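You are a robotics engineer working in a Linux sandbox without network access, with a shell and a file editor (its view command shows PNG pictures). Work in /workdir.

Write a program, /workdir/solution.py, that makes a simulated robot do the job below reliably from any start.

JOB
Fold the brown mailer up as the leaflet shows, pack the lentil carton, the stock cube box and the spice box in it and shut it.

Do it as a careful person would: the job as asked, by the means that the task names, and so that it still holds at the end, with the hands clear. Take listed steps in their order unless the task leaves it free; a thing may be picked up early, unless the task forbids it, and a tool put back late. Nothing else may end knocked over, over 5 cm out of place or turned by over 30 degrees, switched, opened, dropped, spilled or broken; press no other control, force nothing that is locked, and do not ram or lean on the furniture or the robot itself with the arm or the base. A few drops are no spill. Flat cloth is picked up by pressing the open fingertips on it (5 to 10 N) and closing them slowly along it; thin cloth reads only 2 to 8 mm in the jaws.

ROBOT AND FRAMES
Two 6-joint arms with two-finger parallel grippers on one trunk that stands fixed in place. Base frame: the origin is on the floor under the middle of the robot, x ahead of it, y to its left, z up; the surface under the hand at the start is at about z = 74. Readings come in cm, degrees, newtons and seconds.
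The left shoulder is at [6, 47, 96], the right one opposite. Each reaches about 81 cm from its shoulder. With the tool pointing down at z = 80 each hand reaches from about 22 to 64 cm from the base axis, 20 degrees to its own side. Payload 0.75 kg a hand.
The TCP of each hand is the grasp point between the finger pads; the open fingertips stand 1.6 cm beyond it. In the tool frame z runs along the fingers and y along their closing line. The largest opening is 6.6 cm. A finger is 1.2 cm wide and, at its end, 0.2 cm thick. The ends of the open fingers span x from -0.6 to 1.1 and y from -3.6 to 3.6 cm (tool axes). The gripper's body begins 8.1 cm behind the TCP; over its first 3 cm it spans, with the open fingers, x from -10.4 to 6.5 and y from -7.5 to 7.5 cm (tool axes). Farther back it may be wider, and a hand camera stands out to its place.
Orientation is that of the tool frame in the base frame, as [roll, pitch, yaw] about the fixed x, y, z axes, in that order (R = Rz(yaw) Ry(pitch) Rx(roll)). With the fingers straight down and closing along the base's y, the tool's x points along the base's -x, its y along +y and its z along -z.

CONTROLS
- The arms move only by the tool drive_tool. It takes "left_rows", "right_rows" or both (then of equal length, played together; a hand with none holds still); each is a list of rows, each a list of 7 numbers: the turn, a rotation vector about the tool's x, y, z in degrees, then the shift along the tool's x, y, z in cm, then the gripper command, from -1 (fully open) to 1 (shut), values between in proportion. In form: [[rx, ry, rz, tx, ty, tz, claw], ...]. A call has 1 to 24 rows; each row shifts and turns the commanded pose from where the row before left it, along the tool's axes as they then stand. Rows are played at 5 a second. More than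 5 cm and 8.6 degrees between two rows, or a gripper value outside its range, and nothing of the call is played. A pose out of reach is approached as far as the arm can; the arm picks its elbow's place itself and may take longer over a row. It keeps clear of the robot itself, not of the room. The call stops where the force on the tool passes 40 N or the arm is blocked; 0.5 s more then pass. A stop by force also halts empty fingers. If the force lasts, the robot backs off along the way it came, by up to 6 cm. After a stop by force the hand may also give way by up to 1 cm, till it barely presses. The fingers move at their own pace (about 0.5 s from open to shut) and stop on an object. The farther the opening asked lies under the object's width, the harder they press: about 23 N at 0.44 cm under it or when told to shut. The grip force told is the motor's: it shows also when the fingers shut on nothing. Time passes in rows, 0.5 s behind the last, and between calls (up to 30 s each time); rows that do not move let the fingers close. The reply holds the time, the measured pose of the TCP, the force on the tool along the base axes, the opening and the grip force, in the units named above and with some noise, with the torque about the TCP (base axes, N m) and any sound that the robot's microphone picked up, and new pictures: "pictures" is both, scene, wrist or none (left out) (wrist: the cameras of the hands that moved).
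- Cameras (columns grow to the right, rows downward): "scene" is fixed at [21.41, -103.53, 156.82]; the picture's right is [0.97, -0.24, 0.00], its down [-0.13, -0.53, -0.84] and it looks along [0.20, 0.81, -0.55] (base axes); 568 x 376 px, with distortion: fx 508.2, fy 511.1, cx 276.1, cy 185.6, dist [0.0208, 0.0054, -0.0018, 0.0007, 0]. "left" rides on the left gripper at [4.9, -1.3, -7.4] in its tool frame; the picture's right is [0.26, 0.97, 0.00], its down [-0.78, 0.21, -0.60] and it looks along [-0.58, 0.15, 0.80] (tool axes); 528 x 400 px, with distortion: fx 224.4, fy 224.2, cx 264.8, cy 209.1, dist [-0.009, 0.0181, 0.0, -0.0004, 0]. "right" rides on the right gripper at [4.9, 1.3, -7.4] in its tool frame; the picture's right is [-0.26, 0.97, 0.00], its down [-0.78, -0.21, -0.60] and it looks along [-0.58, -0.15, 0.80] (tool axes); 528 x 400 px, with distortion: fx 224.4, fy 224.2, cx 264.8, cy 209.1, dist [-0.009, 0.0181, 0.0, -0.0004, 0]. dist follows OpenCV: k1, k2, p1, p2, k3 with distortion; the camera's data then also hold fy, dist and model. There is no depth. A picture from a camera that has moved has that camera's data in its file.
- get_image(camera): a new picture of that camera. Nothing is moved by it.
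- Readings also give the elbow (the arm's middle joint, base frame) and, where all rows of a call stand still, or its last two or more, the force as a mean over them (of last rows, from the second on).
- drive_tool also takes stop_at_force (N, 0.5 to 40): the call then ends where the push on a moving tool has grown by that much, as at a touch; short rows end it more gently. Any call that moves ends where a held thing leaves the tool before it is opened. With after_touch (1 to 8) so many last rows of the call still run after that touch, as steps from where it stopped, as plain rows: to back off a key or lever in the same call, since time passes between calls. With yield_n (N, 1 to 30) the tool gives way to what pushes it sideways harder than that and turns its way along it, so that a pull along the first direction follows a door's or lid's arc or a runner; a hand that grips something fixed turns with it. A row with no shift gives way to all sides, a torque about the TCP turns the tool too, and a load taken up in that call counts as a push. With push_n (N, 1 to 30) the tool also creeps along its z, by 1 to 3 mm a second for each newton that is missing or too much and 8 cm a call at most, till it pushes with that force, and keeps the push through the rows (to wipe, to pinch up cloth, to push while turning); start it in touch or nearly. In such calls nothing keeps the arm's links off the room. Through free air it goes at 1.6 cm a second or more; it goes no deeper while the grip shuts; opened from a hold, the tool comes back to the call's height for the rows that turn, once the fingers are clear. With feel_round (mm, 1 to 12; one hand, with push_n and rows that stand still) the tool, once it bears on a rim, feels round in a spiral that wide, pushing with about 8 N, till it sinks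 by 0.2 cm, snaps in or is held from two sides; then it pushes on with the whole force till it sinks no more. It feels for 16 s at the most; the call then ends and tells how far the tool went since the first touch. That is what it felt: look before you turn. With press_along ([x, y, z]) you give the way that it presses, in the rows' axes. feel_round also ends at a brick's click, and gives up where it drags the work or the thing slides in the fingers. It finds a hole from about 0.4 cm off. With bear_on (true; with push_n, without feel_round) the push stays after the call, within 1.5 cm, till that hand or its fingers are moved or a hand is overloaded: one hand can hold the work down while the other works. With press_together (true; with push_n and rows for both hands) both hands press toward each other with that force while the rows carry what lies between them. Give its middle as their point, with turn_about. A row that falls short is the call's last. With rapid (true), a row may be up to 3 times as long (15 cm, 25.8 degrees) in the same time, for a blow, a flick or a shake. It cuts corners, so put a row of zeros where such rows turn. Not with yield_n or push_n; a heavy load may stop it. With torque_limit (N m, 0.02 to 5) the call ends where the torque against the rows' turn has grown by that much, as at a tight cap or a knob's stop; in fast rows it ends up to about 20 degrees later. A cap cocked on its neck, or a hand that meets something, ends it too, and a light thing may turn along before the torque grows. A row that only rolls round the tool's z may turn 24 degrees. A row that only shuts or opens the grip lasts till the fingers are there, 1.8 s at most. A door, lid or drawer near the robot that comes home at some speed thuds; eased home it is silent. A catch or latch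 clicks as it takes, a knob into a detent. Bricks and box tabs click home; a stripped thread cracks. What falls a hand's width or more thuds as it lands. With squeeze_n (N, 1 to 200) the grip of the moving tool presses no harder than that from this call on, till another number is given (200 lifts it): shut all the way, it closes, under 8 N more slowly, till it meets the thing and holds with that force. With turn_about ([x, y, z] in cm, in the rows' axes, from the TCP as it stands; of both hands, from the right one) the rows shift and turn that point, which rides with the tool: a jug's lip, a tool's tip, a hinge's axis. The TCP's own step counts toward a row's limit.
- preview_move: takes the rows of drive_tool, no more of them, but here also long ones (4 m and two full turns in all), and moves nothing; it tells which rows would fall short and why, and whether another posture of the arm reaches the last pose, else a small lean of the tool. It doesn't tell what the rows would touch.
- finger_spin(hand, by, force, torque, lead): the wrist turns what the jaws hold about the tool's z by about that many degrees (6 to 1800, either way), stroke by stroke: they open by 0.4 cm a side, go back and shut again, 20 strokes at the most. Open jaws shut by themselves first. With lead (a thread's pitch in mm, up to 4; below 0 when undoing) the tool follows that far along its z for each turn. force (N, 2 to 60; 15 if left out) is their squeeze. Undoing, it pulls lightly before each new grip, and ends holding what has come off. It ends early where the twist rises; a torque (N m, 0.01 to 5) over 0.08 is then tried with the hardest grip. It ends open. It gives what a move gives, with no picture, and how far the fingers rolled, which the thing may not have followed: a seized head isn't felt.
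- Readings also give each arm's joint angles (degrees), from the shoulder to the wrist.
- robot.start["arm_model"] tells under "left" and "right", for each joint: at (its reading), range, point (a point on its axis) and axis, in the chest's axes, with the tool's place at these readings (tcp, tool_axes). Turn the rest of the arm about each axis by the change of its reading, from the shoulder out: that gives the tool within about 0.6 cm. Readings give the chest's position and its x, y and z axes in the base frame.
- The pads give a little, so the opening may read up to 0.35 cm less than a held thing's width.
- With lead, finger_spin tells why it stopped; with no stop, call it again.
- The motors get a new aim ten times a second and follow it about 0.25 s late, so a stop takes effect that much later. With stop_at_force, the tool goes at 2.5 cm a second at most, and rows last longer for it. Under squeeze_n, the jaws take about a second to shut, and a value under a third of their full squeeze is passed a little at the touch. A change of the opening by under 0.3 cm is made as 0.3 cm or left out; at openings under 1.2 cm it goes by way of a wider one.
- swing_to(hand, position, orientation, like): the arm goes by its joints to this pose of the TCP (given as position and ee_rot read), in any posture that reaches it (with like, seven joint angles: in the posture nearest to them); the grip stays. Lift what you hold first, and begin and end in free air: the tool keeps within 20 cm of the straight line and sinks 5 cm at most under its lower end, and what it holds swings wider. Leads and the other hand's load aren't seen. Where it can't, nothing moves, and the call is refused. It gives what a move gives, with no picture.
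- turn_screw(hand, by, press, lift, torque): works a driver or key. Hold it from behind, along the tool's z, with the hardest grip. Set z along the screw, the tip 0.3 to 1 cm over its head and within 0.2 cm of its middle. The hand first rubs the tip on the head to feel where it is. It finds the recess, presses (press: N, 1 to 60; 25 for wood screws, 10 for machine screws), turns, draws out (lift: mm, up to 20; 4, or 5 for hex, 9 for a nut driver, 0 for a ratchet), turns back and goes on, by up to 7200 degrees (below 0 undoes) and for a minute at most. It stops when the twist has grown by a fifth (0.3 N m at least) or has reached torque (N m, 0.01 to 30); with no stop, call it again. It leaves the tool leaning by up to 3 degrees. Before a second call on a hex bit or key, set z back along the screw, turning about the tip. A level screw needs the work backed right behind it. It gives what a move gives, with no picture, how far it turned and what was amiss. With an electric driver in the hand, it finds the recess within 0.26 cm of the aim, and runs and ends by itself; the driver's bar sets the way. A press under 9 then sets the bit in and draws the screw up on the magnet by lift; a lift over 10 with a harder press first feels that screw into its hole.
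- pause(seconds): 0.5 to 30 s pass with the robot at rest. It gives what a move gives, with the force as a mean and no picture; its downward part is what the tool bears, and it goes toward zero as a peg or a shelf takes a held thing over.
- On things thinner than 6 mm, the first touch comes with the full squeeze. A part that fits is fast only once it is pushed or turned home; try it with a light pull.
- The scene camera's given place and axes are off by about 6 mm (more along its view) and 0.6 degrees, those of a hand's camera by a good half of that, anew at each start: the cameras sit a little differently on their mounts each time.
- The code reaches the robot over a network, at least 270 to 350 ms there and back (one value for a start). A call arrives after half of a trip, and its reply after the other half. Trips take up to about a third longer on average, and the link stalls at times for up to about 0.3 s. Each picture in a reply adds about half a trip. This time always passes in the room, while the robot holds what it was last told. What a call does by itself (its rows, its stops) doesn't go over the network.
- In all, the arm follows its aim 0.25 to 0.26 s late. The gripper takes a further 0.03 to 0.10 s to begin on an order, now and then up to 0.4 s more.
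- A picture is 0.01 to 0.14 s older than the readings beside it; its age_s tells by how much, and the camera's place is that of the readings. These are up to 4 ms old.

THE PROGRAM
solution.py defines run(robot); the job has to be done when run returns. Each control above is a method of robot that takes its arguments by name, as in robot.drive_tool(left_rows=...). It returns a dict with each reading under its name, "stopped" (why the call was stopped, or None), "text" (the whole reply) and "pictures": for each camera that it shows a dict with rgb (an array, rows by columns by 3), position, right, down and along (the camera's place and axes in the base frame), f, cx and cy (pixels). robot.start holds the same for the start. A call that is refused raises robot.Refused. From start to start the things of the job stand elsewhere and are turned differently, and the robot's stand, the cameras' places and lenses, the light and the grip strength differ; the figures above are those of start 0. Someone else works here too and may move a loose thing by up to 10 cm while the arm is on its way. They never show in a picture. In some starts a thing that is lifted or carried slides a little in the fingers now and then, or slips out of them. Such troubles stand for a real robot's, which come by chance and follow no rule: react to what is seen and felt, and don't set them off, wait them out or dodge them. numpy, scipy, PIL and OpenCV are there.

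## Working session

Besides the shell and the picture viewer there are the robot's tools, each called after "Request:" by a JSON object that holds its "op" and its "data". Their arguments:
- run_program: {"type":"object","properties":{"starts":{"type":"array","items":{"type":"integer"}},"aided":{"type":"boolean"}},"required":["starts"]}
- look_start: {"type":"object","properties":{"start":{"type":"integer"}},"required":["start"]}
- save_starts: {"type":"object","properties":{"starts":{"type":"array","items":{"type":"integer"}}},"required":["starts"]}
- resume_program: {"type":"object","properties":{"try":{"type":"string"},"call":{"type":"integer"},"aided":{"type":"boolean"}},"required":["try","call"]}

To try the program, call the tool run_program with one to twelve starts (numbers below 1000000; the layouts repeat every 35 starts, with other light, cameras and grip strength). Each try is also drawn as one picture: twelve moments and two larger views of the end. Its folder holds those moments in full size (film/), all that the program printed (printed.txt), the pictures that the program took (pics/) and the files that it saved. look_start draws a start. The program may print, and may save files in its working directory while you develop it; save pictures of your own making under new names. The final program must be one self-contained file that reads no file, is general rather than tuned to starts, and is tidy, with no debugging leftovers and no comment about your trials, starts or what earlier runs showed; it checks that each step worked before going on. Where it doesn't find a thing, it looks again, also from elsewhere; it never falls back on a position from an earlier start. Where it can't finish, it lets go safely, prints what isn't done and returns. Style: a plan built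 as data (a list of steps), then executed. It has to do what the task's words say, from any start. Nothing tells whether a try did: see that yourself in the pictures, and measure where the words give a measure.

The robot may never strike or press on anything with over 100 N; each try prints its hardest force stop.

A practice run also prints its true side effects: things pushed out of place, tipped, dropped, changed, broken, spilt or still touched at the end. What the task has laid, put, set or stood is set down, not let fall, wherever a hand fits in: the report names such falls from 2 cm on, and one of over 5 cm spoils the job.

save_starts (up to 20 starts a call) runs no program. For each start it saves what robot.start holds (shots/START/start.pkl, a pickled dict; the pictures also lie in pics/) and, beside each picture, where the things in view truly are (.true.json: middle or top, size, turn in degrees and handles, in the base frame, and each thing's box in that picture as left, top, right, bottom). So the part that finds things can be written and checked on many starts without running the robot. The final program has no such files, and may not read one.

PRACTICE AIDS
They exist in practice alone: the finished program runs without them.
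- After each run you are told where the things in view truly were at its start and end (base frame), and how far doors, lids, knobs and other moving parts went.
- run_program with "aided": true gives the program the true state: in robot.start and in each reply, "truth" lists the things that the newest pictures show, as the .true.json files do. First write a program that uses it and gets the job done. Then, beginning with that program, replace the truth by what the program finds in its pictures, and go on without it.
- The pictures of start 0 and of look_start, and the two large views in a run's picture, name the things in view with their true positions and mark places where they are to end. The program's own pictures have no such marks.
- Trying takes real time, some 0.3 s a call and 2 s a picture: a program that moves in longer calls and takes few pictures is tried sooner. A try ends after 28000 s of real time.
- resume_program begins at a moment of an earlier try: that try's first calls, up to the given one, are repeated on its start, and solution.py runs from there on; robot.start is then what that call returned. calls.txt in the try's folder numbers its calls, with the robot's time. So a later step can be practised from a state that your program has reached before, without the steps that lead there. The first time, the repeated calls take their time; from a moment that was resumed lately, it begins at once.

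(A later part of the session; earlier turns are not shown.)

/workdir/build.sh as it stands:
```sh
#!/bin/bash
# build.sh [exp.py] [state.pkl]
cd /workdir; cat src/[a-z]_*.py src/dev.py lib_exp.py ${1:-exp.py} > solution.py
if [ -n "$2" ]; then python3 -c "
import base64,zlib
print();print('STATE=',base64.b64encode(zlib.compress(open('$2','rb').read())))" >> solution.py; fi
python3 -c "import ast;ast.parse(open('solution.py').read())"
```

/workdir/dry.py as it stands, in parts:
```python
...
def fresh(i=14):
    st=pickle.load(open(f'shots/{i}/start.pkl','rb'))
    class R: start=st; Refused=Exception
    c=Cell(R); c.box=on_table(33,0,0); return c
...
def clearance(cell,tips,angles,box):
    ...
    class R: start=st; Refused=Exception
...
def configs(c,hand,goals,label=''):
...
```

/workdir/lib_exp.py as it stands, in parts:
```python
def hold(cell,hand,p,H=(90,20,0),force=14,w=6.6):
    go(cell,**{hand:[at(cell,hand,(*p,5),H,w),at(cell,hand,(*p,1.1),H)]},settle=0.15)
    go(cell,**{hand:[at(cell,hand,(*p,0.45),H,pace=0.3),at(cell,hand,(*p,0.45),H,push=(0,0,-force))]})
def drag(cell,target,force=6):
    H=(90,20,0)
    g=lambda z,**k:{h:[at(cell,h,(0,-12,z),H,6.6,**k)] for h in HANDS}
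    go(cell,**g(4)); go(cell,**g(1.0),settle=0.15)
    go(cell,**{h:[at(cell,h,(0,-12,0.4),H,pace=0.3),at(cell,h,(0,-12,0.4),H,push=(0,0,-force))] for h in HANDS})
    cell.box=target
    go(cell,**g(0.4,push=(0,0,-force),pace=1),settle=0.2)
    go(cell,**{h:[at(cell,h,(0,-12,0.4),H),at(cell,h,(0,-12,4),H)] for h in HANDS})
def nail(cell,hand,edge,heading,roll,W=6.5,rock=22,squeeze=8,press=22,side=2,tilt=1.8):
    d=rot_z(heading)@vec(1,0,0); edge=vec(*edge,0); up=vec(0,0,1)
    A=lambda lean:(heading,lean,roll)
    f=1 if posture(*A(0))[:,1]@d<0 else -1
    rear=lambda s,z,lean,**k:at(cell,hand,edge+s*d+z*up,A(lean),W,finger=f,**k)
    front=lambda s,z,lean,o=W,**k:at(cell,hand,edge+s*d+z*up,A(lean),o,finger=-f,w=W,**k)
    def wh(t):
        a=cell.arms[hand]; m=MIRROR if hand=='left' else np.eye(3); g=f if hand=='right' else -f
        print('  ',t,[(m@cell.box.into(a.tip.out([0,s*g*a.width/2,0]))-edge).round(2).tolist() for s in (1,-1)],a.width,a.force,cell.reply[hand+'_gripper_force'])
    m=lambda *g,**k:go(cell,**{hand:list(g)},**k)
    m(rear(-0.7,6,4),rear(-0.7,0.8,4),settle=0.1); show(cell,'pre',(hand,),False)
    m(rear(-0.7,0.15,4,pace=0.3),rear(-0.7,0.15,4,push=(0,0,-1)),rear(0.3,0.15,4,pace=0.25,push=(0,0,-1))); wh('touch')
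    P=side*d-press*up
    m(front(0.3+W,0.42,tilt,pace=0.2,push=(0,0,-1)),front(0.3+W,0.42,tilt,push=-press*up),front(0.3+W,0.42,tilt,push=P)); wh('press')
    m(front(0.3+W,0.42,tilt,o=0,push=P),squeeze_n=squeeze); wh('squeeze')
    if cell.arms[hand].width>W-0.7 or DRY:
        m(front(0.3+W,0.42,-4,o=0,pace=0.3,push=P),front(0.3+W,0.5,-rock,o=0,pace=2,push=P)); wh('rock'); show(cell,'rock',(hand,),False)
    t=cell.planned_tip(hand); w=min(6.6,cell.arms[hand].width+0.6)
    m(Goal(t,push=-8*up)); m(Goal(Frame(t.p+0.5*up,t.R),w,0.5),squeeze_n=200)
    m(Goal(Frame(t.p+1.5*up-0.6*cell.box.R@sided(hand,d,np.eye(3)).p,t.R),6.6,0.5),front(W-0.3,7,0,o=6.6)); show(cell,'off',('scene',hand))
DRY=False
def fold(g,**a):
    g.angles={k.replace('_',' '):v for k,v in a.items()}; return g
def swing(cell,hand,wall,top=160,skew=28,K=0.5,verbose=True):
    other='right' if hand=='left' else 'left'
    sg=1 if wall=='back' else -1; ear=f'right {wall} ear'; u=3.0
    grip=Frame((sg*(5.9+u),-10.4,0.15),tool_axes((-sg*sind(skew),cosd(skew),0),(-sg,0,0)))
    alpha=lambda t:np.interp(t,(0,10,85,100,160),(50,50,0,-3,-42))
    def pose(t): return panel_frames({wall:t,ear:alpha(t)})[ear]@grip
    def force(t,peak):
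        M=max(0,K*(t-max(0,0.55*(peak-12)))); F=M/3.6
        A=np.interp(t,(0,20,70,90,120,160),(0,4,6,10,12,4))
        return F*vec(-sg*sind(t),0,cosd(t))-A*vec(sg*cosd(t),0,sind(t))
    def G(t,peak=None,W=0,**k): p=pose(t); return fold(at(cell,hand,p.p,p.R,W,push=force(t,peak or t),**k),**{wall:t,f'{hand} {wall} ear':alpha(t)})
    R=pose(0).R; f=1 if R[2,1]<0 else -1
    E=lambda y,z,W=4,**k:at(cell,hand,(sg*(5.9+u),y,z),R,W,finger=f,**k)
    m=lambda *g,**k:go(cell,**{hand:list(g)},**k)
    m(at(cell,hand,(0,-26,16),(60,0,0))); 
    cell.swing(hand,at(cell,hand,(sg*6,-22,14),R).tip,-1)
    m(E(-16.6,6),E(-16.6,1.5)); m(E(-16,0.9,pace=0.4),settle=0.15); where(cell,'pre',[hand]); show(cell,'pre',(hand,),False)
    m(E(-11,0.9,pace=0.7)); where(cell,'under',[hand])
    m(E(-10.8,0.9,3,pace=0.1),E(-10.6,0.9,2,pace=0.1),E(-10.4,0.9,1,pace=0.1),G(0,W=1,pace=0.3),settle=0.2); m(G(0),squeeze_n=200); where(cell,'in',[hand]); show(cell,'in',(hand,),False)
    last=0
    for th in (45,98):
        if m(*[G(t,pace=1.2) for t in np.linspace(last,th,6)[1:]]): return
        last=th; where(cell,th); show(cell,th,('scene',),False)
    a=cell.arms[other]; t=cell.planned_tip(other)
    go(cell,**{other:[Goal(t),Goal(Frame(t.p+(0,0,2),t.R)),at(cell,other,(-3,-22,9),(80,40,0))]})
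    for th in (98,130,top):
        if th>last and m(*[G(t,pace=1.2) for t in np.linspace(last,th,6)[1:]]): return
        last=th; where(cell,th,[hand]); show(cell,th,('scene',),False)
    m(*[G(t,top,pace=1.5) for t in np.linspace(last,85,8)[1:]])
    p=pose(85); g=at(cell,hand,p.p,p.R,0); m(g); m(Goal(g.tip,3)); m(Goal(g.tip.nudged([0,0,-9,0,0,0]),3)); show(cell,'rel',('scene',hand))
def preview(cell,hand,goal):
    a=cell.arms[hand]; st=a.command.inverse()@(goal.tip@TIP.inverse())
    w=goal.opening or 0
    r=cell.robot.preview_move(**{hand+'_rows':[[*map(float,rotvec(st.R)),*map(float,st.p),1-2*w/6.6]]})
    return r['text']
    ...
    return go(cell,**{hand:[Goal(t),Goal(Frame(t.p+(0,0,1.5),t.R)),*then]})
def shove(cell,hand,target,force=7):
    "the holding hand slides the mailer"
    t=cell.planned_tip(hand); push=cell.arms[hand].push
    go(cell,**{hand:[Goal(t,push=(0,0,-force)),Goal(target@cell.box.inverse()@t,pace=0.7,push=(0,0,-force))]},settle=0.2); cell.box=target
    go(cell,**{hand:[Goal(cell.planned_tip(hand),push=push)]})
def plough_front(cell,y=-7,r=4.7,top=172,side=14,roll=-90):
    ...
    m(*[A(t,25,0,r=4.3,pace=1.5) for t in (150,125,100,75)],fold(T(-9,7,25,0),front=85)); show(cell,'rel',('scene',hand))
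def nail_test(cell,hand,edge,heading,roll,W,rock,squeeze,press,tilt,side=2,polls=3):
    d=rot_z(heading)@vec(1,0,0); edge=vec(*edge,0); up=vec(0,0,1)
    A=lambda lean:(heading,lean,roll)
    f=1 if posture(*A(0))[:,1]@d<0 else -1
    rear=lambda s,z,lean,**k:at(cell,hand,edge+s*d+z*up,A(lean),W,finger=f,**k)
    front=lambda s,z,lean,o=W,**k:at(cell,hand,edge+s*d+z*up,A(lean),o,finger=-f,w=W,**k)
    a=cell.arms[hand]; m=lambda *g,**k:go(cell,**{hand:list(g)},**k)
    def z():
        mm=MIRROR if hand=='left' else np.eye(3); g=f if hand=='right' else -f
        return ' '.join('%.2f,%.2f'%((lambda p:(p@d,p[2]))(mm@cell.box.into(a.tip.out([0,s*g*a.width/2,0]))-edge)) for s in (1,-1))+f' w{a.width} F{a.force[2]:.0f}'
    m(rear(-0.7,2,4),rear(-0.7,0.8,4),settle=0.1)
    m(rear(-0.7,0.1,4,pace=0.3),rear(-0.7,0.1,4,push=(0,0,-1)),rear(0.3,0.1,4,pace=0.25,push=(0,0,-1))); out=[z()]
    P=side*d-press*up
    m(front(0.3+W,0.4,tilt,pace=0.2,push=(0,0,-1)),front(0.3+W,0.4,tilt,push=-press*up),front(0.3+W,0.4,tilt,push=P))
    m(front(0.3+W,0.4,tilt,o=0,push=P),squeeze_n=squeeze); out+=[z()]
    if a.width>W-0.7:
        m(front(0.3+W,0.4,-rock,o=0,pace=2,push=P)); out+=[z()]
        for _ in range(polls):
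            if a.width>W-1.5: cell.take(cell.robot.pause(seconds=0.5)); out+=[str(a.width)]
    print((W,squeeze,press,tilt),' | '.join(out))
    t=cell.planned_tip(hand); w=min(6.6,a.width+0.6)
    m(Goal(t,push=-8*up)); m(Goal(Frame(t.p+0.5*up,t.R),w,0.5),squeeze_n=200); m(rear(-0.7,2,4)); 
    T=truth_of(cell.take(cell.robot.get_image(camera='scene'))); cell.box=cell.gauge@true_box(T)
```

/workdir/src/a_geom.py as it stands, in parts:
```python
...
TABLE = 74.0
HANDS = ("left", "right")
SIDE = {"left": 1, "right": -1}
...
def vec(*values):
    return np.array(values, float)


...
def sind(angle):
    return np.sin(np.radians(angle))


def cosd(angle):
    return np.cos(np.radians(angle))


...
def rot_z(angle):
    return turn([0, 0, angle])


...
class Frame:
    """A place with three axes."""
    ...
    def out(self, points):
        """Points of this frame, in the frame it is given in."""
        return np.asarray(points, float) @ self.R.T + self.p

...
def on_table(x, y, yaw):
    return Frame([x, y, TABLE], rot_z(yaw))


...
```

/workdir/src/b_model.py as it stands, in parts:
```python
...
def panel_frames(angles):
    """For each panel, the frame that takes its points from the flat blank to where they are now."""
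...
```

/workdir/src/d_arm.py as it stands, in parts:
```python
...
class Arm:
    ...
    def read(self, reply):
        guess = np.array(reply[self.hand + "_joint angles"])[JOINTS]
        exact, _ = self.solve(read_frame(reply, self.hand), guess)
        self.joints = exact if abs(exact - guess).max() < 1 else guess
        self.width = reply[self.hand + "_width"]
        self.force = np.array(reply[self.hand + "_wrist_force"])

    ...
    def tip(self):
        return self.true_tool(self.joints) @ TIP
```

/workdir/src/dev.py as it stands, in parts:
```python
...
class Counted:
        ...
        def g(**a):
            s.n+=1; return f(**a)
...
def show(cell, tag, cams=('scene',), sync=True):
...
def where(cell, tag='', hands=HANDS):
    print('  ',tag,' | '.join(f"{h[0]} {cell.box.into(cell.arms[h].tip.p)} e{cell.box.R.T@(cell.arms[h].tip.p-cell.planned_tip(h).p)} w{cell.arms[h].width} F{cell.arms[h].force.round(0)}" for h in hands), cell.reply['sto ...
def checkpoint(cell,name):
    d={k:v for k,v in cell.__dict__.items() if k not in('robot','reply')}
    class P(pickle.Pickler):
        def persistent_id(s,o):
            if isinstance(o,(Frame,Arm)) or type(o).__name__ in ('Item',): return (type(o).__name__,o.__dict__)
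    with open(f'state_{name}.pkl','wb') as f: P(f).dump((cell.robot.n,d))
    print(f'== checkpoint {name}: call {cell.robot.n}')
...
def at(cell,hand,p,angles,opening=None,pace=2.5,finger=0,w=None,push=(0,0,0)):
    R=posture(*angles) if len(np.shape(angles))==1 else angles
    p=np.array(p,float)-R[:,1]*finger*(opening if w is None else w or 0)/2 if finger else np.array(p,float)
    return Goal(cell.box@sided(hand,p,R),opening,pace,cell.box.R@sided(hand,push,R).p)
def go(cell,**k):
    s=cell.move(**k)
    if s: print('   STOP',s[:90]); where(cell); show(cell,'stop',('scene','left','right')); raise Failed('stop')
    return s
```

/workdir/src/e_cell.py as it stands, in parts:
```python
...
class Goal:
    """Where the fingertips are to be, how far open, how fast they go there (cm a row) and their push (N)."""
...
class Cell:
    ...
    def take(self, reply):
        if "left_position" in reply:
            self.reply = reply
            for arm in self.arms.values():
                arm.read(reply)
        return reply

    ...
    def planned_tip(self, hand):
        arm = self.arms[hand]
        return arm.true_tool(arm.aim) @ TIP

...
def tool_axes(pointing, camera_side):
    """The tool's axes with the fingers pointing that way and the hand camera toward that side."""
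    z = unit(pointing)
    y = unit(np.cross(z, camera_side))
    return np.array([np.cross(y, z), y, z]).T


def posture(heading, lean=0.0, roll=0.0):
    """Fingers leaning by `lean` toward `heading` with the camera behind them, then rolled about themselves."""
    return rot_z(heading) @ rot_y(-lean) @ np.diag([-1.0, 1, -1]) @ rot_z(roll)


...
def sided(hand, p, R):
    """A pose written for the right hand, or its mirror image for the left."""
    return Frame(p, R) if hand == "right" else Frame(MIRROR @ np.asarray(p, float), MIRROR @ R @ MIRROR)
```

Request:
{"op": "resume_program", "data": {"try": "runs/023_start14", "call": 70, "aided": true}}

```text
start 14: the program ran to its end; ended at 329 s after 147 calls; force stops 0; side effects: none; picture: runs/024_start14/film.png
truly, at the start (base frame, cm): brown mailer middle [30.8, -5.0, 74.1], turned -89.0 degrees; lentil carton middle [47.6, 31.2, 74.9], turned -108.0 degrees; brown mailer inside top [31.2, -5.0, 74.3], turned -89.0 degrees; stock cube box middle [53.2, 22.5, 74.9], turned -101.0 degrees; spice box middle [52.0, -25.6, 74.9], turned -78.0 degrees; brown mailer left inner wall middle [30.5, 14.2, 74.1], turned to 0.0 degrees (shut 90.0, open 0.0); brown mailer left wall top middle [30.5, 11.0, 74.1], turned to 0.0 degrees (shut 90.0, open 0.0); brown mailer back wall middle [39.6, -4.8, 74.1], turned to -0.0 degrees (shut 90.0, open 0.0); brown mailer right outer wall middle [31.1, -17.7, 74.1], turned to -0.0 degrees (shut 90.0, open 0.0); brown mailer left outer wall middle [30.6, 7.8, 74.1], turned to -0.0 degrees (shut 90.0, open 0.0); brown mailer right back ear middle [39.7, -16.9, 74.1], turned to 0.0 degrees (shut 90.0, open 0.0); brown mailer left back ear middle [39.3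, 7.3, 74.1], turned to 0.0 degrees (shut 90.0, open 0.0); brown mailer right wall top middle [31.1, -21.0, 74.1], turned to 0.0 degrees (shut 90.0, open 0.0); brown mailer front wall middle [22.1, -5.1, 74.1], turned to 0.0 degrees (shut 90.0, open 0.0); brown mailer right front ear middle [22.4, -17.2, 74.1], turned to -0.0 degrees (shut 90.0, open 0.0); brown mailer left front ear middle [21.9, 7.0, 74.1], turned to -0.0 degrees (shut 90.0, open 0.0)
truly, at the end (base frame, cm): brown mailer middle [40.9, 5.3, 74.2], turned -79.0 degrees; lentil carton middle [47.6, 31.2, 74.9], turned -108.0 degrees; brown mailer inside top [41.3, 5.4, 74.3], turned -79.0 degrees; stock cube box middle [53.8, 24.4, 74.9], turned -85.0 degrees; spice box middle [52.0, -25.6, 74.9], turned -78.0 degrees; brown mailer right front ear middle [34.8, -8.3, 74.2], turned to 0.2 degrees (shut 90.0, open 0.0); brown mailer front wall middle [32.3, 3.5, 74.2], turned to 0.3 degrees (shut 90.0, open 0.0); brown mailer right outer wall middle [43.4, -7.2, 74.2], turned to 0.0 degrees (shut 90.0, open 0.0); brown mailer right wall top middle [44.0, -10.4, 74.2], turned to 0.3 degrees (shut 90.0, open 0.0); brown mailer right inner wall middle [44.6, -13.5, 74.2], turned to -0.0 degrees (shut 90.0, open 0.0); brown mailer left inner wall middle [37.1, 24.1, 74.2], turned to -0.1 degrees (shut 90.0, open 0.0); brown mailer left front ear middle [30.0, 15.4, 74.2], turned to 0.0 degrees (shut 90.0, open 0.0); brown mailer left wall top middle [37.7, 20.9, 74.2], turned to 0.1 degrees (shut 90.0, open 0.0); brown mailer left outer wall middle [38.4, 17.8, 74.2], turned to 0.2 degrees (shut 90.0, open 0.0); brown mailer right back ear middle [51.8, -4.9, 74.2], turned to 0.1 degrees (shut 90.0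, open 0.0); brown mailer back wall middle [49.5, 7.0, 74.2], turned to -0.0 degrees (shut 90.0, open 0.0)
truly, parts that move: brown mailer left inner wall turns from 90 (shut) to 0 (open) degrees: 0 at the start, -0.1 to 0 on the way, -0.1 at the end; brown mailer left wall top turns from 90 (shut) to 0 (open) degrees: 0 at the start, 0 to 0.4 on the way, 0.1 at the end; brown mailer back wall turns from 90 (shut) to 0 (open) degrees: -0 at the start, -0.1 to -0 on the way, -0 at the end; brown mailer right outer wall turns from 90 (shut) to 0 (open) degrees: -0 at the start, -0 to 0.2 on the way, 0 at the end; brown mailer left outer wall turns from 90 (shut) to 0 (open) degrees: -0 at the start, -0 to 0.5 on the way, 0.2 at the end; brown mailer right back ear turns from 90 (shut) to 0 (open) degrees: 0 at the start, 0 to 0.1 on the way, 0.1 at the end; brown mailer left back ear turns from 90 (shut) to 0 (open) degrees: 0 at the start, 0 to 0 on the way, 0 at the end; brown mailer right wall top turns from 90 (shut) to 0 (open) degrees: 0 at the start, 0 to 0.4 on the way, 0.3 at the end
(6.1, 10, 22, 1.3) 0.55,0.05 6.64,0.51 w6.11 F2 | 0.67,0.17 6.65,0.30 w5.98 F19 | 2.38,0.91 6.44,0.34 w4.1 F10
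(6.1, 10, 22, 2.3) 0.46,0.14 6.52,0.61 w6.08 F1 | 0.60,0.05 6.57,0.30 w5.98 F18 | 0.70,1.21 6.58,0.33 w5.95 F20 | 5.95 | 5.95 | 5.95
(6.1, 10, 22, 3.2) 0.40,0.11 6.46,0.55 w6.08 F2 | 0.51,0.03 6.48,0.33 w5.98 F21 | 0.75,1.21 6.61,0.34 w5.92 F20 | 5.92 | 5.92 | 5.92
(6.1, 15, 22, 2.3) 0.38,0.01 6.47,0.46 w6.11 F1 | 0.60,0.05 6.65,0.30 w6.05 F21 | 0.71,1.20 6.67,0.34 w6.02 F20 | 6.02 | 6.02 | 5.98
(6.1, 20, 22, 2.3) 0.22,0.02 6.31,0.44 w6.11 F5 | 0.46,0.06 6.48,0.31 w6.02 F20 | 0.85,1.14 6.36,0.33 w5.57 F19 | 5.54 | 5.54 | 5.54
(6.1, 6, 22, 2.3) 0.26,0.01 6.43,0.43 w6.18 F5 | 0.43,0.06 6.57,0.32 w6.14 F19 | 0.54,1.18 6.57,0.34 w6.08 F21 | 6.08 | 6.08 | 6.08
(6.1, 10, 14, 2.3) 0.16,0.02 6.29,0.43 w6.14 F6 | 0.41,0.07 6.48,0.34 w6.08 F14 | 0.55,1.21 6.54,0.34 w6.05 F15 | 6.05 | 6.05 | 6.02
(6.55, 10, 22, 2.1) 0.21,0.03 6.79,0.48 w6.59 F5 | 0.50,0.08 7.03,0.34 w6.53 F20 | 0.68,1.28 7.07,0.37 w6.46 F21 | 6.46 | 6.46 | 6.46
(6.55, 15, 22, 2.1) 0.02,0.01 6.60,0.43 w6.59 F6 | 0.53,0.08 7.05,0.35 w6.53 F21 | 0.60,1.27 7.04,0.37 w6.5 F21 | 6.46 | 6.46 | 6.46
```

```bash
cd /workdir && python3 - <<'EOF'
s=open('lib_exp.py').read()
s=s[:s.index('def nail_test(')]
i=s.index("def nail("); j=s.index("DRY=False")
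s=s[:i]+'''def nail(cell,hand,edge,heading,roll,W=6.2,rock=42,squeeze=10,press=17,side=2):
    d=rot_z(heading)@vec(1,0,0); edge=vec(*edge,0); up=vec(0,0,1); a=cell.arms[hand]
    A=lambda lean:(heading,lean,roll)
    f=1 if posture(*A(0))[:,1]@d<0 else -1
    rear=lambda s,z,lean,**k:at(cell,hand,edge+s*d+z*up,A(lean),W,finger=f,**k)
    front=lambda s,z,lean,o=W,**k:at(cell,hand,edge+(s+W)*d+z*up,A(lean),o,finger=-f,w=W,**k)
    height=lambda g:a.tip.out([0,-g*SIDE[hand]*a.width/2,0])[2]-TABLE
    m=lambda *g,**k:go(cell,**{hand:list(g)},**k)
    m(rear(-0.9,6,2),rear(-0.9,1,1)); m(front(-0.9,0.9,0),settle=0.15)
    m(front(-0.9,0.3,0,pace=0.3),front(-0.9,0.3,0,push=-9*up)); zf=height(-f)
    m(front(-0.9,zf+0.2,0,pace=0.3),rear(-0.9,zf-0.1,5,pace=0.3),rear(-0.9,zf-0.3,5,push=-9*up)); zr=height(f)
    tilt=np.clip(np.degrees((zf-zr)/W),0.5,5)
    m(rear(-0.9,zr+0.05,tilt+1.5,push=-up),rear(0.2,zr+0.05,tilt+1.5,pace=0.25,push=-up))
    P=side*d-press*up; z=zf+0.08
    m(front(0.2,z,tilt,pace=0.2,push=-up),front(0.2,z,tilt,push=-press*up),front(0.2,z,tilt,push=P))
    m(front(0.2,z,tilt,o=0,push=P),squeeze_n=squeeze); out=f'zf {zf:.2f} zr {zr:.2f} tilt {tilt:.1f} | {height(f):.2f} {height(-f):.2f} w {a.width}'
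    if a.width>W-0.7 or DRY:
        m(front(0.2,z,-4,o=0,pace=2,push=P),front(0.2,z+0.1,-rock,o=0,pace=2,push=P))
    print('  nail',out,a.width,a.force)
    t=cell.planned_tip(hand); w=min(6.6,a.width+0.6)
    m(Goal(t,push=-8*up)); m(Goal(Frame(t.p+0.5*up,t.R),w,0.5),squeeze_n=200)
    m(Goal(Frame(t.p+1.5*up-0.6*cell.box.R@sided(hand,d,np.eye(3)).p,t.R),6.6,0.5),front(-0.5,7,0,o=6.6)); show(cell,'off',('scene',hand))
'''+s[j:]
open('lib_exp.py','w').write(s)
EOF
cat > exp.py <<'EOF'
def experiment(cell):
    L=lambda *a,**k:at(cell,'left',*a,**k); R=lambda *a,**k:at(cell,'right',*a,**k)
    nail(cell,'right',(-11.68,-7.5),0,-90)
    go(cell,right=[R((-3,-15,9),(45,0,0)),R((0,-19,9),(90,0,90))])
    nail(cell,'right',(0,-21.97),90,90)
    go(cell,right=[R((0,-20,12),(90,10,0))],left=[L((0,-20,10),(90,0,90))])
    nail(cell,'left',(0,-21.97),90,90)
    go(cell,left=[L((8,-13,8),(90,0,90))])
    nail(cell,'left',(8.6,-15.03),90,90,rock=38)
    checkpoint(cell,'ear')
    hold(cell,'right',(-3,0),(70,35,0),w=5,force=20)
    swing(cell,'left','back'); cell.angles={'back':79,'front':15,'left inner':18,'right inner':18}
    go(cell,left=[Goal(Frame(cell.planned_tip('left').p+(-3,4,4),cell.planned_tip('left').R))])
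    cell.swing('left',L((-2,-20,14),(80,30,0)).tip)
    checkpoint(cell,'back')
    go(cell,left=[L((-1,-8,10),(75,25,0))])
    hold(cell,'left',(-0.5,-5),(78,25,0),w=4,force=18); shove(cell,'left',on_table(38,1.5,14)); show(cell,'shove')
    go(cell,right=[R((-7,-12,10),(40,25,-40))])
    plough_front(cell)
    checkpoint(cell,'front')
EOF
sed -i "s/        last=th; where(cell,th); show(cell,th,('scene',),False)/        last=th/; s/        last=th; where(cell,th,\[hand\]); show(cell,th,('scene',),False)/        last=th/; s/; where(cell,'under',\[hand\])//" lib_exp.py
./build.sh exp.py runs/023_start14/state_drag.pkl && python3 dry.py q | tail -1
```

```text
dry ok
```

Request:
{"op": "resume_program", "data": {"try": "runs/023_start14", "call": 70, "aided": true}}

```text
start 14: the program ran to its end; ended at 178 s after 45 calls; force stops 0; side effects: none; picture: runs/025_start14/film.png
truly, at the start (base frame, cm): brown mailer middle [30.8, -5.0, 74.1], turned -89.0 degrees; lentil carton middle [47.6, 31.2, 74.9], turned -108.0 degrees; brown mailer inside top [31.2, -5.0, 74.3], turned -89.0 degrees; stock cube box middle [53.2, 22.5, 74.9], turned -101.0 degrees; spice box middle [52.0, -25.6, 74.9], turned -78.0 degrees; brown mailer left inner wall middle [30.5, 14.2, 74.1], turned to 0.0 degrees (shut 90.0, open 0.0); brown mailer left wall top middle [30.5, 11.0, 74.1], turned to 0.0 degrees (shut 90.0, open 0.0); brown mailer back wall middle [39.6, -4.8, 74.1], turned to -0.0 degrees (shut 90.0, open 0.0); brown mailer right outer wall middle [31.1, -17.7, 74.1], turned to -0.0 degrees (shut 90.0, open 0.0); brown mailer left outer wall middle [30.6, 7.8, 74.1], turned to -0.0 degrees (shut 90.0, open 0.0); brown mailer right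 back ear middle [39.7, -16.9, 74.1], turned to 0.0 degrees (shut 90.0, open 0.0); brown mailer left back ear middle [39.3, 7.3, 74.1], turned to 0.0 degrees (shut 90.0, open 0.0); brown mailer right wall top middle [31.1, -21.0, 74.1], turned to 0.0 degrees (shut 90.0, open 0.0); brown mailer front wall middle [22.1, -5.1, 74.1], turned to 0.0 degrees (shut 90.0, open 0.0); brown mailer right front ear middle [22.4, -17.2, 74.1], turned to -0.0 degrees (shut 90.0, open 0.0); brown mailer left front ear middle [21.9, 7.0, 74.1], turned to -0.0 degrees (shut 90.0, open 0.0)
truly, at the end (base frame, cm): brown mailer middle [34.7, 2.3, 74.2], turned -78.0 degrees; lentil carton middle [47.6, 31.2, 74.9], turned -108.0 degrees; brown mailer inside top [35.0, 2.4, 74.3], turned -78.0 degrees; stock cube box middle [53.4, 23.0, 74.9], turned -104.0 degrees; spice box middle [52.0, -25.6, 74.9], turned -78.0 degrees; brown mailer left inner wall middle [30.7, 21.0, 74.9], turned to 16.3 degrees (shut 90.0, open 0.0); brown mailer left wall top middle [31.4, 18.0, 74.2], turned to -0.2 degrees (shut 90.0, open 0.0); brown mailer left outer wall middle [32.0, 14.8, 74.2], turned to -0.0 degrees (shut 90.0, open 0.0); brown mailer left back ear middle [40.7, 15.9, 74.2], turned to 0.2 degrees (shut 90.0, open 0.0); brown mailer left front ear middle [23.7, 12.4, 74.8], turned to 0.0 degrees (shut 90.0, open 0.0); brown mailer right inner wall middle [38.6, -16.4, 74.7], turned to 12.7 degrees (shut 90.0, open 0.0); brown mailer right wall top middle [37.9, -13.3, 74.2], turned to -1.4 degrees (shut 90.0, open 0.0); brown mailer right outer wall middle [37.3, -10.2, 74.2], turned to 0.2 degrees (shut 90.0, open 0.0); brown mailer right front ear middle [28.7, -11.3, 74.8], turned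 to 0.1 degrees (shut 90.0, open 0.0); brown mailer right back ear middle [45.6, -7.7, 74.2], turned to 0.1 degrees (shut 90.0, open 0.0); brown mailer left lid wing middle [49.6, 16.5, 74.2], turned to 0.3 degrees (shut 90.0, open 0.0)
truly, parts that move: brown mailer left inner wall turns from 90 (shut) to 0 (open) degrees: 0 at the start, 0 to 40.7 on the way, 16.3 at the end; brown mailer left wall top turns from 90 (shut) to 0 (open) degrees: 0 at the start, -0.2 to 5.5 on the way, -0.2 at the end; brown mailer back wall turns from 90 (shut) to 0 (open) degrees: -0 at the start, -0.4 to -0 on the way, -0 at the end; brown mailer right outer wall turns from 90 (shut) to 0 (open) degrees: -0 at the start, -0.2 to 0.2 on the way, 0.2 at the end; brown mailer left outer wall turns from 90 (shut) to 0 (open) degrees: -0 at the start, -0.2 to 0.1 on the way, -0 at the end; brown mailer right back ear turns from 90 (shut) to 0 (open) degrees: 0 at the start, 0 to 0.1 on the way, 0.1 at the end; brown mailer left back ear turns from 90 (shut) to 0 (open) degrees: 0 at the start, 0 to 0.2 on the way, 0.2 at the end; brown mailer right wall top turns from 90 (shut) to 0 (open) degrees: 0 at the start, -1.4 to 6.6 on the way, -1.4 at the end
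  nail zf 0.28 zr -0.01 tilt 2.6 | 0.00 0.29 w 6.11 3.97 [-3.9 -2.9  9.4]
[off] [34.3, 1.9, 74.2] 12.1 F=12
  nail zf 0.37 zr 0.10 tilt 2.5 | 0.10 0.35 w 6.05 5.73 [-3.9 -8.1 15.5]
[off] [34.3, 3.3, 74.2] 12.1 Rt=-1 Ri=12
  nail zf 0.37 zr 0.09 tilt 2.6 | 0.08 0.33 w 6.08 5.76 [-8.1 10.1 19.7]
   STOP stopped in row 4 (left hand): the held thing left the tool; the commanded pose is now the 
    l [ 0.3 17.4  2. ] e[0. 0. 0.] w2.75 F[ 0. -0.  0.] | r [  0.4 -19.7  12.5] e[0. 0. 0.] w6.59 F[-1. -0.  0.] stopped in row 4 (left hand): the held thing left the tool; the commanded pose is now the measured one
[stop] [34.7, 2.3, 74.2] 12.1 F=13 Li=16 Rt=-1 Ri=13
['e "solution.py", line 913, in experiment', 'File "solution.py", line 846, in nail', 'ile "solution.py", line 833, in <lambda>', 'File "solution.py", line 813, in go', '<run_path>.Failed: stop']
```

```bash
cd /workdir && python3 - <<'EOF'
s=open('lib_exp.py').read()
s=s.replace("squeeze=10,press=17","squeeze=7.5,press=20").replace("front(0.2,z+0.1,-rock,o=0,pace=2,push=P))","front(0.2,z+0.1,-rock,o=0,pace=2,push=P-3*up))")
s=s.replace("m(Goal(t,push=-8*up)); m(Goal(Frame(t.p+0.5*up,t.R),w,0.5),squeeze_n=200)","m(Goal(t,w),Goal(Frame(t.p+0.5*up,t.R),w,0.5),squeeze_n=200)")
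open('lib_exp.py','w').write(s)
s=open('src/dev.py').read()
s=s.replace("    if s: print('   STOP',s[:90])","    if s and 'held thing' in s: print('   (left the tool)'); return s\n    if s: print('   STOP',s[:90])")
open('src/dev.py','w').write(s)
EOF
./build.sh exp.py runs/023_start14/state_drag.pkl && python3 dry.py q | tail -1
```

```text
dry ok
```

Request:
{"op": "resume_program", "data": {"try": "runs/023_start14", "call": 70, "aided": true}}

```text
start 14: the program ran to its end; ended at 306 s after 118 calls; force stops 0; side effects: soup box is still touched; picture: runs/026_start14/film.png
truly, at the start (base frame, cm): brown mailer middle [30.8, -5.0, 74.1], turned -89.0 degrees; lentil carton middle [47.6, 31.2, 74.9], turned -108.0 degrees; brown mailer inside top [31.2, -5.0, 74.3], turned -89.0 degrees; stock cube box middle [53.2, 22.5, 74.9], turned -101.0 degrees; spice box middle [52.0, -25.6, 74.9], turned -78.0 degrees; brown mailer left inner wall middle [30.5, 14.2, 74.1], turned to 0.0 degrees (shut 90.0, open 0.0); brown mailer left wall top middle [30.5, 11.0, 74.1], turned to 0.0 degrees (shut 90.0, open 0.0); brown mailer back wall middle [39.6, -4.8, 74.1], turned to -0.0 degrees (shut 90.0, open 0.0); brown mailer right outer wall middle [31.1, -17.7, 74.1], turned to -0.0 degrees (shut 90.0, open 0.0); brown mailer left outer wall middle [30.6, 7.8, 74.1], turned to -0.0 degrees (shut 90.0, open 0.0); brown mailer right back ear middle [39.7, -16.9, 74.1], turned to 0.0 degrees (shut 90.0, open 0.0); brown mailer left back ear middle [39.3, 7.3, 74.1], turned to 0.0 degrees (shut 90.0, open 0.0); brown mailer right wall top middle [31.1, -21.0, 74.1], turned to 0.0 degrees (shut 90.0, open 0.0); brown mailer front wall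 middle [22.1, -5.1, 74.1], turned to 0.0 degrees (shut 90.0, open 0.0); brown mailer right front ear middle [22.4, -17.2, 74.1], turned to -0.0 degrees (shut 90.0, open 0.0); brown mailer left front ear middle [21.9, 7.0, 74.1], turned to -0.0 degrees (shut 90.0, open 0.0)
truly, at the end (base frame, cm): brown mailer middle [35.8, 0.0, 74.1], turned -77.0 degrees; lentil carton middle [47.6, 31.2, 74.9], turned -108.0 degrees; brown mailer inside top [36.2, 0.1, 74.3], turned -77.0 degrees; spice box middle [52.0, -25.6, 74.9], turned -78.0 degrees; brown mailer left outer wall middle [33.0, 12.5, 74.1], turned to 0.0 degrees (shut 90.0, open 0.0); brown mailer right front ear middle [30.0, -13.7, 74.4], turned to 0.0 degrees (shut 90.0, open 0.0); brown mailer back wall middle [42.4, 1.5, 76.9], turned to 72.8 degrees (shut 90.0, open 0.0); brown mailer front wall middle [27.2, -1.9, 74.4], turned to 4.2 degrees (shut 90.0, open 0.0); brown mailer left back ear middle [39.8, 13.4, 76.8], turned to -3.3 degrees (shut 90.0, open 0.0); brown mailer left wall top middle [32.2, 15.6, 74.2], turned to 0.9 degrees (shut 90.0, open 0.0); brown mailer left front ear middle [24.7, 9.9, 74.4], turned to 1.2 degrees (shut 90.0, open 0.0); brown mailer right outer wall middle [38.6, -12.4, 74.2], turned to 0.5 degrees (shut 90.0, open 0.0); brown mailer left inner wall middle [31.6, 18.6, 74.9], turned to 14.3 degrees (shut 90.0, open 0.0); brown mailer left lid wing middle [42.5, 12.7, 85.3], turned to 0.3 degrees (shut 90.0, open 0.0); brown mailer lid middle [44.9, 2.1, 85.2], turned to -0.0 degrees (shut 90.0, open 0.0); brown mailer right wall top middle [39.3, -15.5, 74.2], turned to 0.4 degrees (shut 90.0, open 0.0)
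truly, parts that move: brown mailer left inner wall turns from 90 (shut) to 0 (open) degrees: 0 at the start, 0 to 38.5 on the way, 14.3 at the end; brown mailer left wall top turns from 90 (shut) to 0 (open) degrees: 0 at the start, -0.2 to 8.2 on the way, 0.9 at the end; brown mailer back wall turns from 90 (shut) to 0 (open) degrees: -0 at the start, -0 to 146.1 on the way, 72.8 at the end; brown mailer right outer wall turns from 90 (shut) to 0 (open) degrees: -0 at the start, -0.2 to 0.5 on the way, 0.5 at the end; brown mailer left outer wall turns from 90 (shut) to 0 (open) degrees: -0 at the start, -0.2 to 2.3 on the way, 0 at the end; brown mailer right back ear turns from 90 (shut) to 0 (open) degrees: 0 at the start, -18 to 0.3 on the way, -7.6 at the end; brown mailer left back ear turns from 90 (shut) to 0 (open) degrees: 0 at the start, -37.1 to 50.3 on the way, -3.3 at the end; brown mailer right wall top turns from 90 (shut) to 0 (open) degrees: 0 at the start, -0.4 to 8.6 on the way, 0.4 at the end
  nail zf 0.27 zr -0.04 tilt 2.8 | 0.01 0.31 w 6.11 3.68 [-2.9 -2.4 14.1]
[off] [33.9, 1.6, 74.2] 12.1 F=4
  nail zf 0.34 zr 0.09 tilt 2.2 | 0.10 0.34 w 6.14 5.89 [ -6.9 -10.8  25.4]
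[off] [33.7, 2.1, 74.2] 12.8 Rt=1 Ri=14
  nail zf 0.33 zr 0.09 tilt 2.2 | 0.11 0.33 w 6.11 5.86 [-9.1 12.6 25.3]
[off] [33.9, 1.3, 74.2] 12.1 F=4 Lt=1 Li=14 Rt=1 Ri=14
  nail zf 0.33 zr 0.08 tilt 2.3 | 0.11 0.32 w 6.11 5.82 [-9.3 12.  19.4]
[off] [34.0, 0.7, 74.2] 11.7 Lbe=16 Lt=1 Li=14 Ri=14
== checkpoint ear: call 129
   pre l [ 8.8 14.5  2.1] e[-0.1  0.1 -0.1] w4.03 F[ 8. -3. -5.] 
[pre] [34.3, 1.1, 74.1] 11.4 F=4 Lbe=16 Lt=1 Li=14
   in l [ 8.9 10.2  0.8] e[ 0.   0.1 -0.1] w0.19 F[-4.  1.  0.] 
[in] [34.3, 1.1, 74.1] 11.4 F=4 Lbe=50 Lt=1 Li=14
[rel] [34.1, 0.7, 74.2] 12.4 Lfe=1 Lbe=-3 Lt=1 Li=14 Rbe=-8 Ri=14
== checkpoint back: call 167
[shove] [35.8, 0.0, 74.1] 12.7 F=4 B=73 Lfe=1 Lbe=-3 Li=14 Ri=14
   STOP out of reach
    l [-0.4  5.4  0.5] e[-1.5 -0.6  0.1] w3.94 F[-5. -1. 26.] | r [-9.2 -7.4  4.8] e[0. 0. 0.] w4.99 F[ 4.  1. 10.] 
[stop] [35.8, 0.0, 74.1] 12.7 F=4 B=73 Lfe=1 Lbe=-3 Li=14 Ri=14
['e "solution.py", line 926, in experiment', '"solution.py", line 902, in plough_front', 'ile "solution.py", line 896, in <lambda>', 'File "solution.py", line 814, in go', '<run_path>.Failed: stop']
```

```bash
cd /workdir && cat > s1.py <<'EOF'
from dry import *
import itertools
c=fresh()
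for hand,yaw,x0,cam,skew in itertools.product(('right','left'),(12,0),(35.5,),(1,-1),(28,38)):
    if hand=='left' and yaw==12: continue
    c.box=on_table(x0,1,yaw); sg=-1; ear='right front ear'
    grip=Frame((sg*8.9,-10.4,0.15),tool_axes((-sg*sind(skew),cosd(skew),0),(-sg*cam,0,0)))
    alpha=lambda t:np.interp(t,(0,10,85,100,160),(50,50,0,-3,-42))
    G_=[];w=[]; other='left' if hand=='right' else 'right'
    for t in (0,20,45,70,90,110,130,150):
        p=panel_frames({'front':t,ear:alpha(t)})[ear]@grip; g=at(c,hand,p.p,p.R,0); G_.append(g)
        cl=clearance(c,{hand:(g.tip,0),other:(at(c,other,(0,-40,20),(90,0,0)).tip,0)},{'back':80,'front':t,hand+' front ear':alpha(t),'left inner':16,'right inner':16},c.box)
        w+=[(round(d,1),n,t) for n,d in cl.items() if d<0.9 and 'shank' not in n and n[0]==hand[0]]
    print(hand,yaw,x0,'cam',cam,skew,[f'{n} {d} @{t}' for d,n,t in sorted(w)[:3]]); configs(c,hand,G_,'     ')
EOF
python3 s1.py
```

```text
right 12 35.5 cam 1 28 ['r.stalk-platform -1.3 @0', 'r.stalk-right wing 0.1 @150', 'r.cam-right inner 0.2 @90']
      j5 + 31..56 28..40 103..137 67..172 28..57 -297..-58 miss 0.0 margin -122 sing 28
      j5 - 31..56 28..40 103..137 -113..-8 -57..-28 -117..122 miss 0.0 margin 30 sing 28
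right 12 35.5 cam 1 38 ['r.stalk-platform -2.5 @0', 'r.stalk-platform -0.3 @20', 'r.stalk-right wing -0.0 @150']
      j5 + 33..63 27..44 93..138 54..193 27..61 -308..-46 miss 0.0 margin -133 sing 27
      j5 - 33..63 27..44 93..138 -126..13 -61..-27 -128..134 miss 0.0 margin 26 sing 27
right 12 35.5 cam -1 28 ['r.stalk-table -1.8 @90', 'r.stalk-table -1.3 @110', 'r.stalk-table -1.2 @70']
      j5 - 30..54 29..41 105..136 -112..-11 -57..-28 -296..-60 miss 0.0 margin -121 sing 28
      j5 + 30..54 29..41 105..136 68..169 28..57 -116..120 miss 0.0 margin 6 sing 28
right 12 35.5 cam -1 38 ['r.rail-table 0.6 @0', 'r.stalk-table 0.7 @90']
      j5 - 33..61 28..43 96..138 -125..11 -60..-27 -308..-47 miss 0.0 margin -133 sing 27
      j5 + 33..61 28..43 96..138 55..191 27..60 -128..133 miss 0.0 margin -16 sing 27
right 0 35.5 cam 1 28 ['r.stalk-platform -4.6 @0', 'r.stalk-platform -1.4 @20', 'r.wrist-platform -0.1 @0']
      j5 + 37..69 27..36 115..135 85..204 25..54 53..296 miss 0.0 margin -121 sing 25
      j5 - 37..69 27..36 115..135 -95..24 -54..-25 -127..116 miss 0.0 margin 34 sing 25
right 0 35.5 cam 1 38 ['r.stalk-platform -5.4 @0', 'r.stalk-platform -2.4 @20', 'r.wrist-platform -2.2 @0']
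      j5 + 36..76 27..38 106..135 67..223 25..49 44..312 miss 0.0 margin -137 sing 25
      j5 - 36..76 27..38 106..135 -113..43 -49..-25 -136..132 miss 0.0 margin 32 sing 25
right 0 35.5 cam -1 28 ['r.stalk-table -1.8 @90', 'r.stalk-table -1.3 @110', 'r.stalk-table -1.2 @70']
      j5 - 37..67 27..37 117..135 -93..22 -55..-25 54..294 miss 0.0 margin -119 sing 25
      j5 + 37..67 27..37 117..135 87..202 25..55 -126..114 miss 0.0 margin -27 sing 25
right 0 35.5 cam -1 38 ['r.cam-platform -1.7 @0', 'r.wrist-platform -1.6 @0', 'r.rail-platform -0.0 @0']
      j5 + 36..74 27..38 108..135 68..221 25..49 -136..130 miss 0.0 margin -46 sing 25
      j5 - 36..74 27..38 108..135 -112..41 -49..-25 44..310 miss 0.0 margin -135 sing 25
left 0 35.5 cam 1 28 ['l.stalk-platform -4.6 @0', 'l.stalk-platform -1.4 @20', 'l.wrist-platform -0.1 @0']
      j5 + 34..67 26..36 118..139 84..200 28..55 56..293 miss 0.0 margin -118 sing 28
      j5 - 34..67 26..36 118..139 -96..20 -55..-28 -124..113 miss 0.0 margin 34 sing 28
left 0 35.5 cam 1 38 ['l.stalk-platform -5.4 @0', 'l.stalk-platform -2.4 @20', 'l.wrist-platform -2.2 @0']
      j5 + 34..75 25..37 109..139 66..219 28..50 47..309 miss 0.0 margin -134 sing 28
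      j5 - 34..75 25..37 109..139 -113..39 -50..-28 -133..129 miss 0.0 margin 33 sing 28
left 0 35.5 cam -1 28 ['l.stalk-table -1.8 @90', 'l.stalk-table -1.3 @110', 'l.stalk-table -1.2 @70']
      j5 - 34..65 26..37 120..139 -94..18 -56..-27 56..291 miss 0.0 margin -116 sing 27
      j5 + 34..65 26..37 119..139 86..198 27..56 -124..111 miss 0.0 margin -23 sing 27
left 0 35.5 cam -1 38 ['l.cam-platform -1.7 @0', 'l.wrist-platform -1.6 @0', 'l.rail-platform -0.0 @0']
      j5 + 34..73 26..36 111..139 68..218 28..49 -133..128 miss 0.0 margin -43 sing 28
      j5 - 34..73 26..36 111..139 -112..38 -49..-28 47..308 miss 0.0 margin -133 sing 28
```

```bash
cd /workdir && python3 - <<'EOF'
s=open('lib_exp.py').read()
s=s.replace("""def drag(cell,target,force=6):
    H=(90,20,0)
    g=lambda z,**k:{h:[at(cell,h,(0,-12,z),H,6.6,**k)] for h in HANDS}
    go(cell,**g(4)); go(cell,**g(1.0),settle=0.15)
    go(cell,**{h:[at(cell,h,(0,-12,0.4),H,pace=0.3),at(cell,h,(0,-12,0.4),H,push=(0,0,-force))] for h in HANDS})
    cell.box=target
    go(cell,**g(0.4,push=(0,0,-force),pace=1),settle=0.2)
    go(cell,**{h:[at(cell,h,(0,-12,0.4),H),at(cell,h,(0,-12,4),H)] for h in HANDS})
""","""def drag(cell,target,force=6,x=0,w=6.6):
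    H=(90,20,0)
    g=lambda *zs,**k:{h:[at(cell,h,(x,-12,z),H,w,**k) for z in zs] for h in HANDS}
    go(cell,**g(7,4)); go(cell,**g(1.0),settle=0.15)
    go(cell,**{h:[at(cell,h,(x,-12,0.4),H,pace=0.3),at(cell,h,(x,-12,0.4),H,push=(0,0,-force))] for h in HANDS})
    cell.box=target
    go(cell,**g(0.4,push=(0,0,-force),pace=1),settle=0.2)
    go(cell,**g(0.4,4))
""")
s=s.replace("top=160,skew=28,K=0.5,verbose=True):","top=160,skew=28,K=0.5,dwell=0):")
s=s.replace("at(cell,other,(-3,-22,9),(80,40,0))]})","at(cell,other,(-2,-7,7),(80,25,0)),at(cell,other,(-3,-24,11),(80,30,0))]})")
s=s.replace("    m(*[G(t,top,pace=1.5)","    show(cell,'top',('scene',),False)\n    if dwell and not DRY: cell.take(cell.robot.pause(seconds=dwell)); show(cell,'top',('scene',),False)\n    m(*[G(t,top,pace=1.5)")
s=s.replace("show(cell,'rel',('scene',hand))\ndef lift_off","""show(cell,'rel',('scene',hand))
    cell.angles.update({wall:80,f'{hand} {wall} ear':0})
    m(Goal(Frame(cell.planned_tip(hand).p+(0,4*SIDE[hand],4),cell.planned_tip(hand).R))); cell.swing(hand,at(cell,hand,(-2,-20,14),(80,30,0)).tip)
def lift_off""")
s=s.replace("; where(cell,'pre',[hand]); show(cell,'pre',(hand,),False)\n    m(E(-11","; show(cell,'pre',(hand,),False)\n    m(E(-11").replace("; where(cell,'in',[hand]); show(cell,'in',(hand,),False)","; show(cell,'in',(hand,),False)")
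s=s.replace("cell.swing(hand,at(cell,hand,(sg*6,-22,14),R).tip,-1)","cell.swing(hand,at(cell,hand,(sg*6,-21,14),R).tip,-1)")
s=s.replace("    print('  nail',out,a.width,a.force)\n","    if a.width<W-0.7: print('  nail',out,a.width,a.force)\n")
s=s[:s.index('def shove(')]
open('lib_exp.py','w').write(s)
EOF
cat > exp.py <<'EOF'
def experiment(cell):
    L=lambda *a,**k:at(cell,'left',*a,**k); R=lambda *a,**k:at(cell,'right',*a,**k)
    cell.angles={'left inner':15,'right inner':15}
    hold(cell,'right',(-3,0),(70,35,0),w=5,force=20)
    swing(cell,'left','back',dwell=8)
    drag(cell,on_table(39,1,13),x=-2.5,w=5); show(cell,'drag')
    go(cell,left=[L((-2,-20,12),(90,10,0))],right=[R((-8,-13,8),(90,0,90))])
    nail(cell,'right',(-8.6,-15.03),90,90,rock=40,squeeze=9)
    go(cell,right=[R((-6,-20,12),(70,10,0))])
    checkpoint(cell,'back')
    go(cell,left=[L((-1,-8,10),(80,25,0))])
    hold(cell,'left',(-0.7,-1),(85,22,0),w=4,force=18)
    swing(cell,'right','front',dwell=3)
    checkpoint(cell,'front')
EOF
./build.sh exp.py runs/026_start14/state_ear.pkl && python3 dry.py q | sed 's/[lr].shank-[a-z]* [a-z]* ear:0.[6-9]@[0-9]*//g' | grep -v '\] *$'
```

```text
  dry l 14 j [ 30  37 125 -52 -48   7] tip [ 5.5 10.4  3.1]  l.cam-left inner:0.0@5
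  dry r 19 j [  22   12  121   43   47 -100] tip [ -3. -24.  11.]  l.cam-left inner:0.0@1 r.rail-lid:0.2@2 r.rail-right wing:-0.0@2 r.shank-lid:1.0@3 r.shank-right wing:1.0@3
  dry l 10 j [ 34  34 127 -51 -39 -28] tip [ 4.2 10.3  2.7]  l.cam-left inner:0.0@4 l.rail-left inner:1.0@4
  dry l 14 j [ 27  39 122 -61 -49  26] tip [ 6.2 10.4  3.1]  l.cam-left inner:0.0@5
  dry l 4 j [ 27  39 122 -61 -49  26] tip [ 6.2 10.4  3.1]  l.cam-left inner:0.4@1
  dry l 1 j [ 27  39 122 -61 -49  26] tip [ 6.2 10.4  3.1] l.cam-left inner:0.4@1
  dry l 6 j [  51   43   87 -163  -29  148] tip [-0.7  1.   1.1] l.rail-flap:0.8@0 l.rail-lid:0.0@2
  dry l 9 j [  51   43   87 -163  -29  148] tip [-0.7  1.   0.4] l.rail-lid:-0.0@0
  dry r 4 j [ 30  23  87   1  74 -44] tip [ -0. -26.  16.] l.rail-lid:0.0@0
  dry r 6 j [  40   27  138  -30  -31 -110] tip [ -8.9 -15.1   2.8] l.rail-lid:0.0@0
  dry r 3 j [  41   28  137  -28  -31 -111] tip [ -8.9 -14.5   2.2] l.rail-lid:0.0@0
  dry r 8 j [  49   30  132  -19  -26 -112] tip [-8.9 -9.5  2.2] l.rail-lid:0.0@0
  dry r 14 j [  48   33  132  -19  -29 -113] tip [ -8.9 -10.1   0.8] l.rail-lid:0.0@0
  dry r 1 j [  48   33  132  -19  -29 -113] tip [ -8.9 -10.1   0.8] l.rail-lid:0.0@1 
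  dry r 10 j [ 32  36 117 -89 -43 -20] tip [ -7.7 -10.3   2.6] l.rail-lid:0.0@1 
  dry r 14 j [ 27  43 108 -93 -56  41] tip [ -5.5 -10.4   3.1] l.rail-lid:0.0@1  r.cam-right inner:0.2@5 l.shank-front:0.8@5 l.cam-front:0.4@5
  dry l 18 j [  33   -3  141 -131  -21  106] tip [-3. 24. 11.] l.shank-front:0.8@1 l.rail-lid:0.0@1 l.cam-front:0.4@1  r.cam-right inner:0.2@1
  dry r 10 j [  28   43  103 -101  -51   88] tip [ -4.2 -10.3   2.7]  r.cam-right inner:0.5@1 r.rail-right inner:1.0@4
  dry r 10 j [  31   48   87 -126  -58  144] tip [ -3.3 -10.2   1.7]  r.stalk-right wing:0.0@3
  dry r 14 j [ 28  42 113 -86 -54  22] tip [ -6.2 -10.4   3.1]  r.stalk-right wing:0.0@1 r.cam-right inner:0.2@6
  dry r 4 j [ 28  42 113 -86 -54  22] tip [ -6.2 -10.4   3.1]  r.cam-right inner:0.4@0
  dry r 1 j [ 28  42 113 -86 -54  22] tip [ -6.2 -10.4   3.1] r.cam-right inner:0.4@1
dry ok
```

```bash
cd /workdir && python3 - <<'EOF'
s=open('lib_exp.py').read()
s=s[:s.index('def preview(')]+"""    cell.angles.update({wall:80,f'{hand} {wall} ear':0})
    m(Goal(Frame(cell.planned_tip(hand).p+(0,4*SIDE[hand],4),cell.planned_tip(hand).R))); cell.swing(hand,at(cell,hand,(-2,-20,14),(90,10,0)).tip)
def lift_off(cell,hand,*then):
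    t=cell.planned_tip(hand)
    return go(cell,**{hand:[Goal(t),Goal(Frame(t.p+(0,0,1.5),t.R)),*then]})
"""
s=s.replace("at(cell,other,(-2,-7,7),(80,25,0)),at(cell,other,(-3,-24,11),(80,30,0))]})","at(cell,other,(-2-sg,-7,7),(80,25,0)),at(cell,other,(-4,-24,11),(90,15,0))]})")
open('lib_exp.py','w').write(s)
EOF
sed -i "s/(-0.7,-1),(85,22,0),w=4/(-1.2,-1),(82,20,0),w=3.6/; s/L((-1,-8,10),(80,25,0))/L((-2,-8,10),(82,15,0))/" exp.py
./build.sh exp.py runs/026_start14/state_ear.pkl && python3 dry.py q | sed 's/[lr].shank-[a-z]* [a-z]* ear:0.[6-9]@[0-9]*//g; s/[lr].cam-[a-z]* inner:0.[0-9]@[0-9]*//g' | grep -v '\] *$'
```

```text
  dry r 19 j [ 30  12 115  20  53 -84] tip [ -4. -24.  11.]   r.rail-lid:-0.0@2 r.rail-right wing:0.0@2
  dry l 10 j [ 34  34 127 -51 -39 -28] tip [ 4.2 10.3  2.7]   l.rail-left inner:1.0@4
  dry r 14 j [ 27  43 108 -93 -56  41] tip [ -5.5 -10.4   3.1]   l.shank-front:0.8@5 l.cam-front:0.6@4
  dry l 19 j [ 38   1 131  18  39 -49] tip [-4. 24. 11.] l.shank-front:0.8@1 l.cam-front:0.6@1  
  dry r 10 j [  28   43  103 -101  -51   88] tip [ -4.2 -10.3   2.7]   r.rail-right inner:1.0@4
  dry r 10 j [  31   48   87 -126  -58  144] tip [ -3.3 -10.2   1.7]  r.stalk-right wing:0.0@4
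  dry r 14 j [ 28  42 113 -86 -54  22] tip [ -6.2 -10.4   3.1]  r.stalk-right wing:0.1@1 
  dry r 3 j [   9   25  121 -106  -64   30] tip [ -7.4 -22.2  11.3] r.cam-marble:0.2@0
dry ok
```

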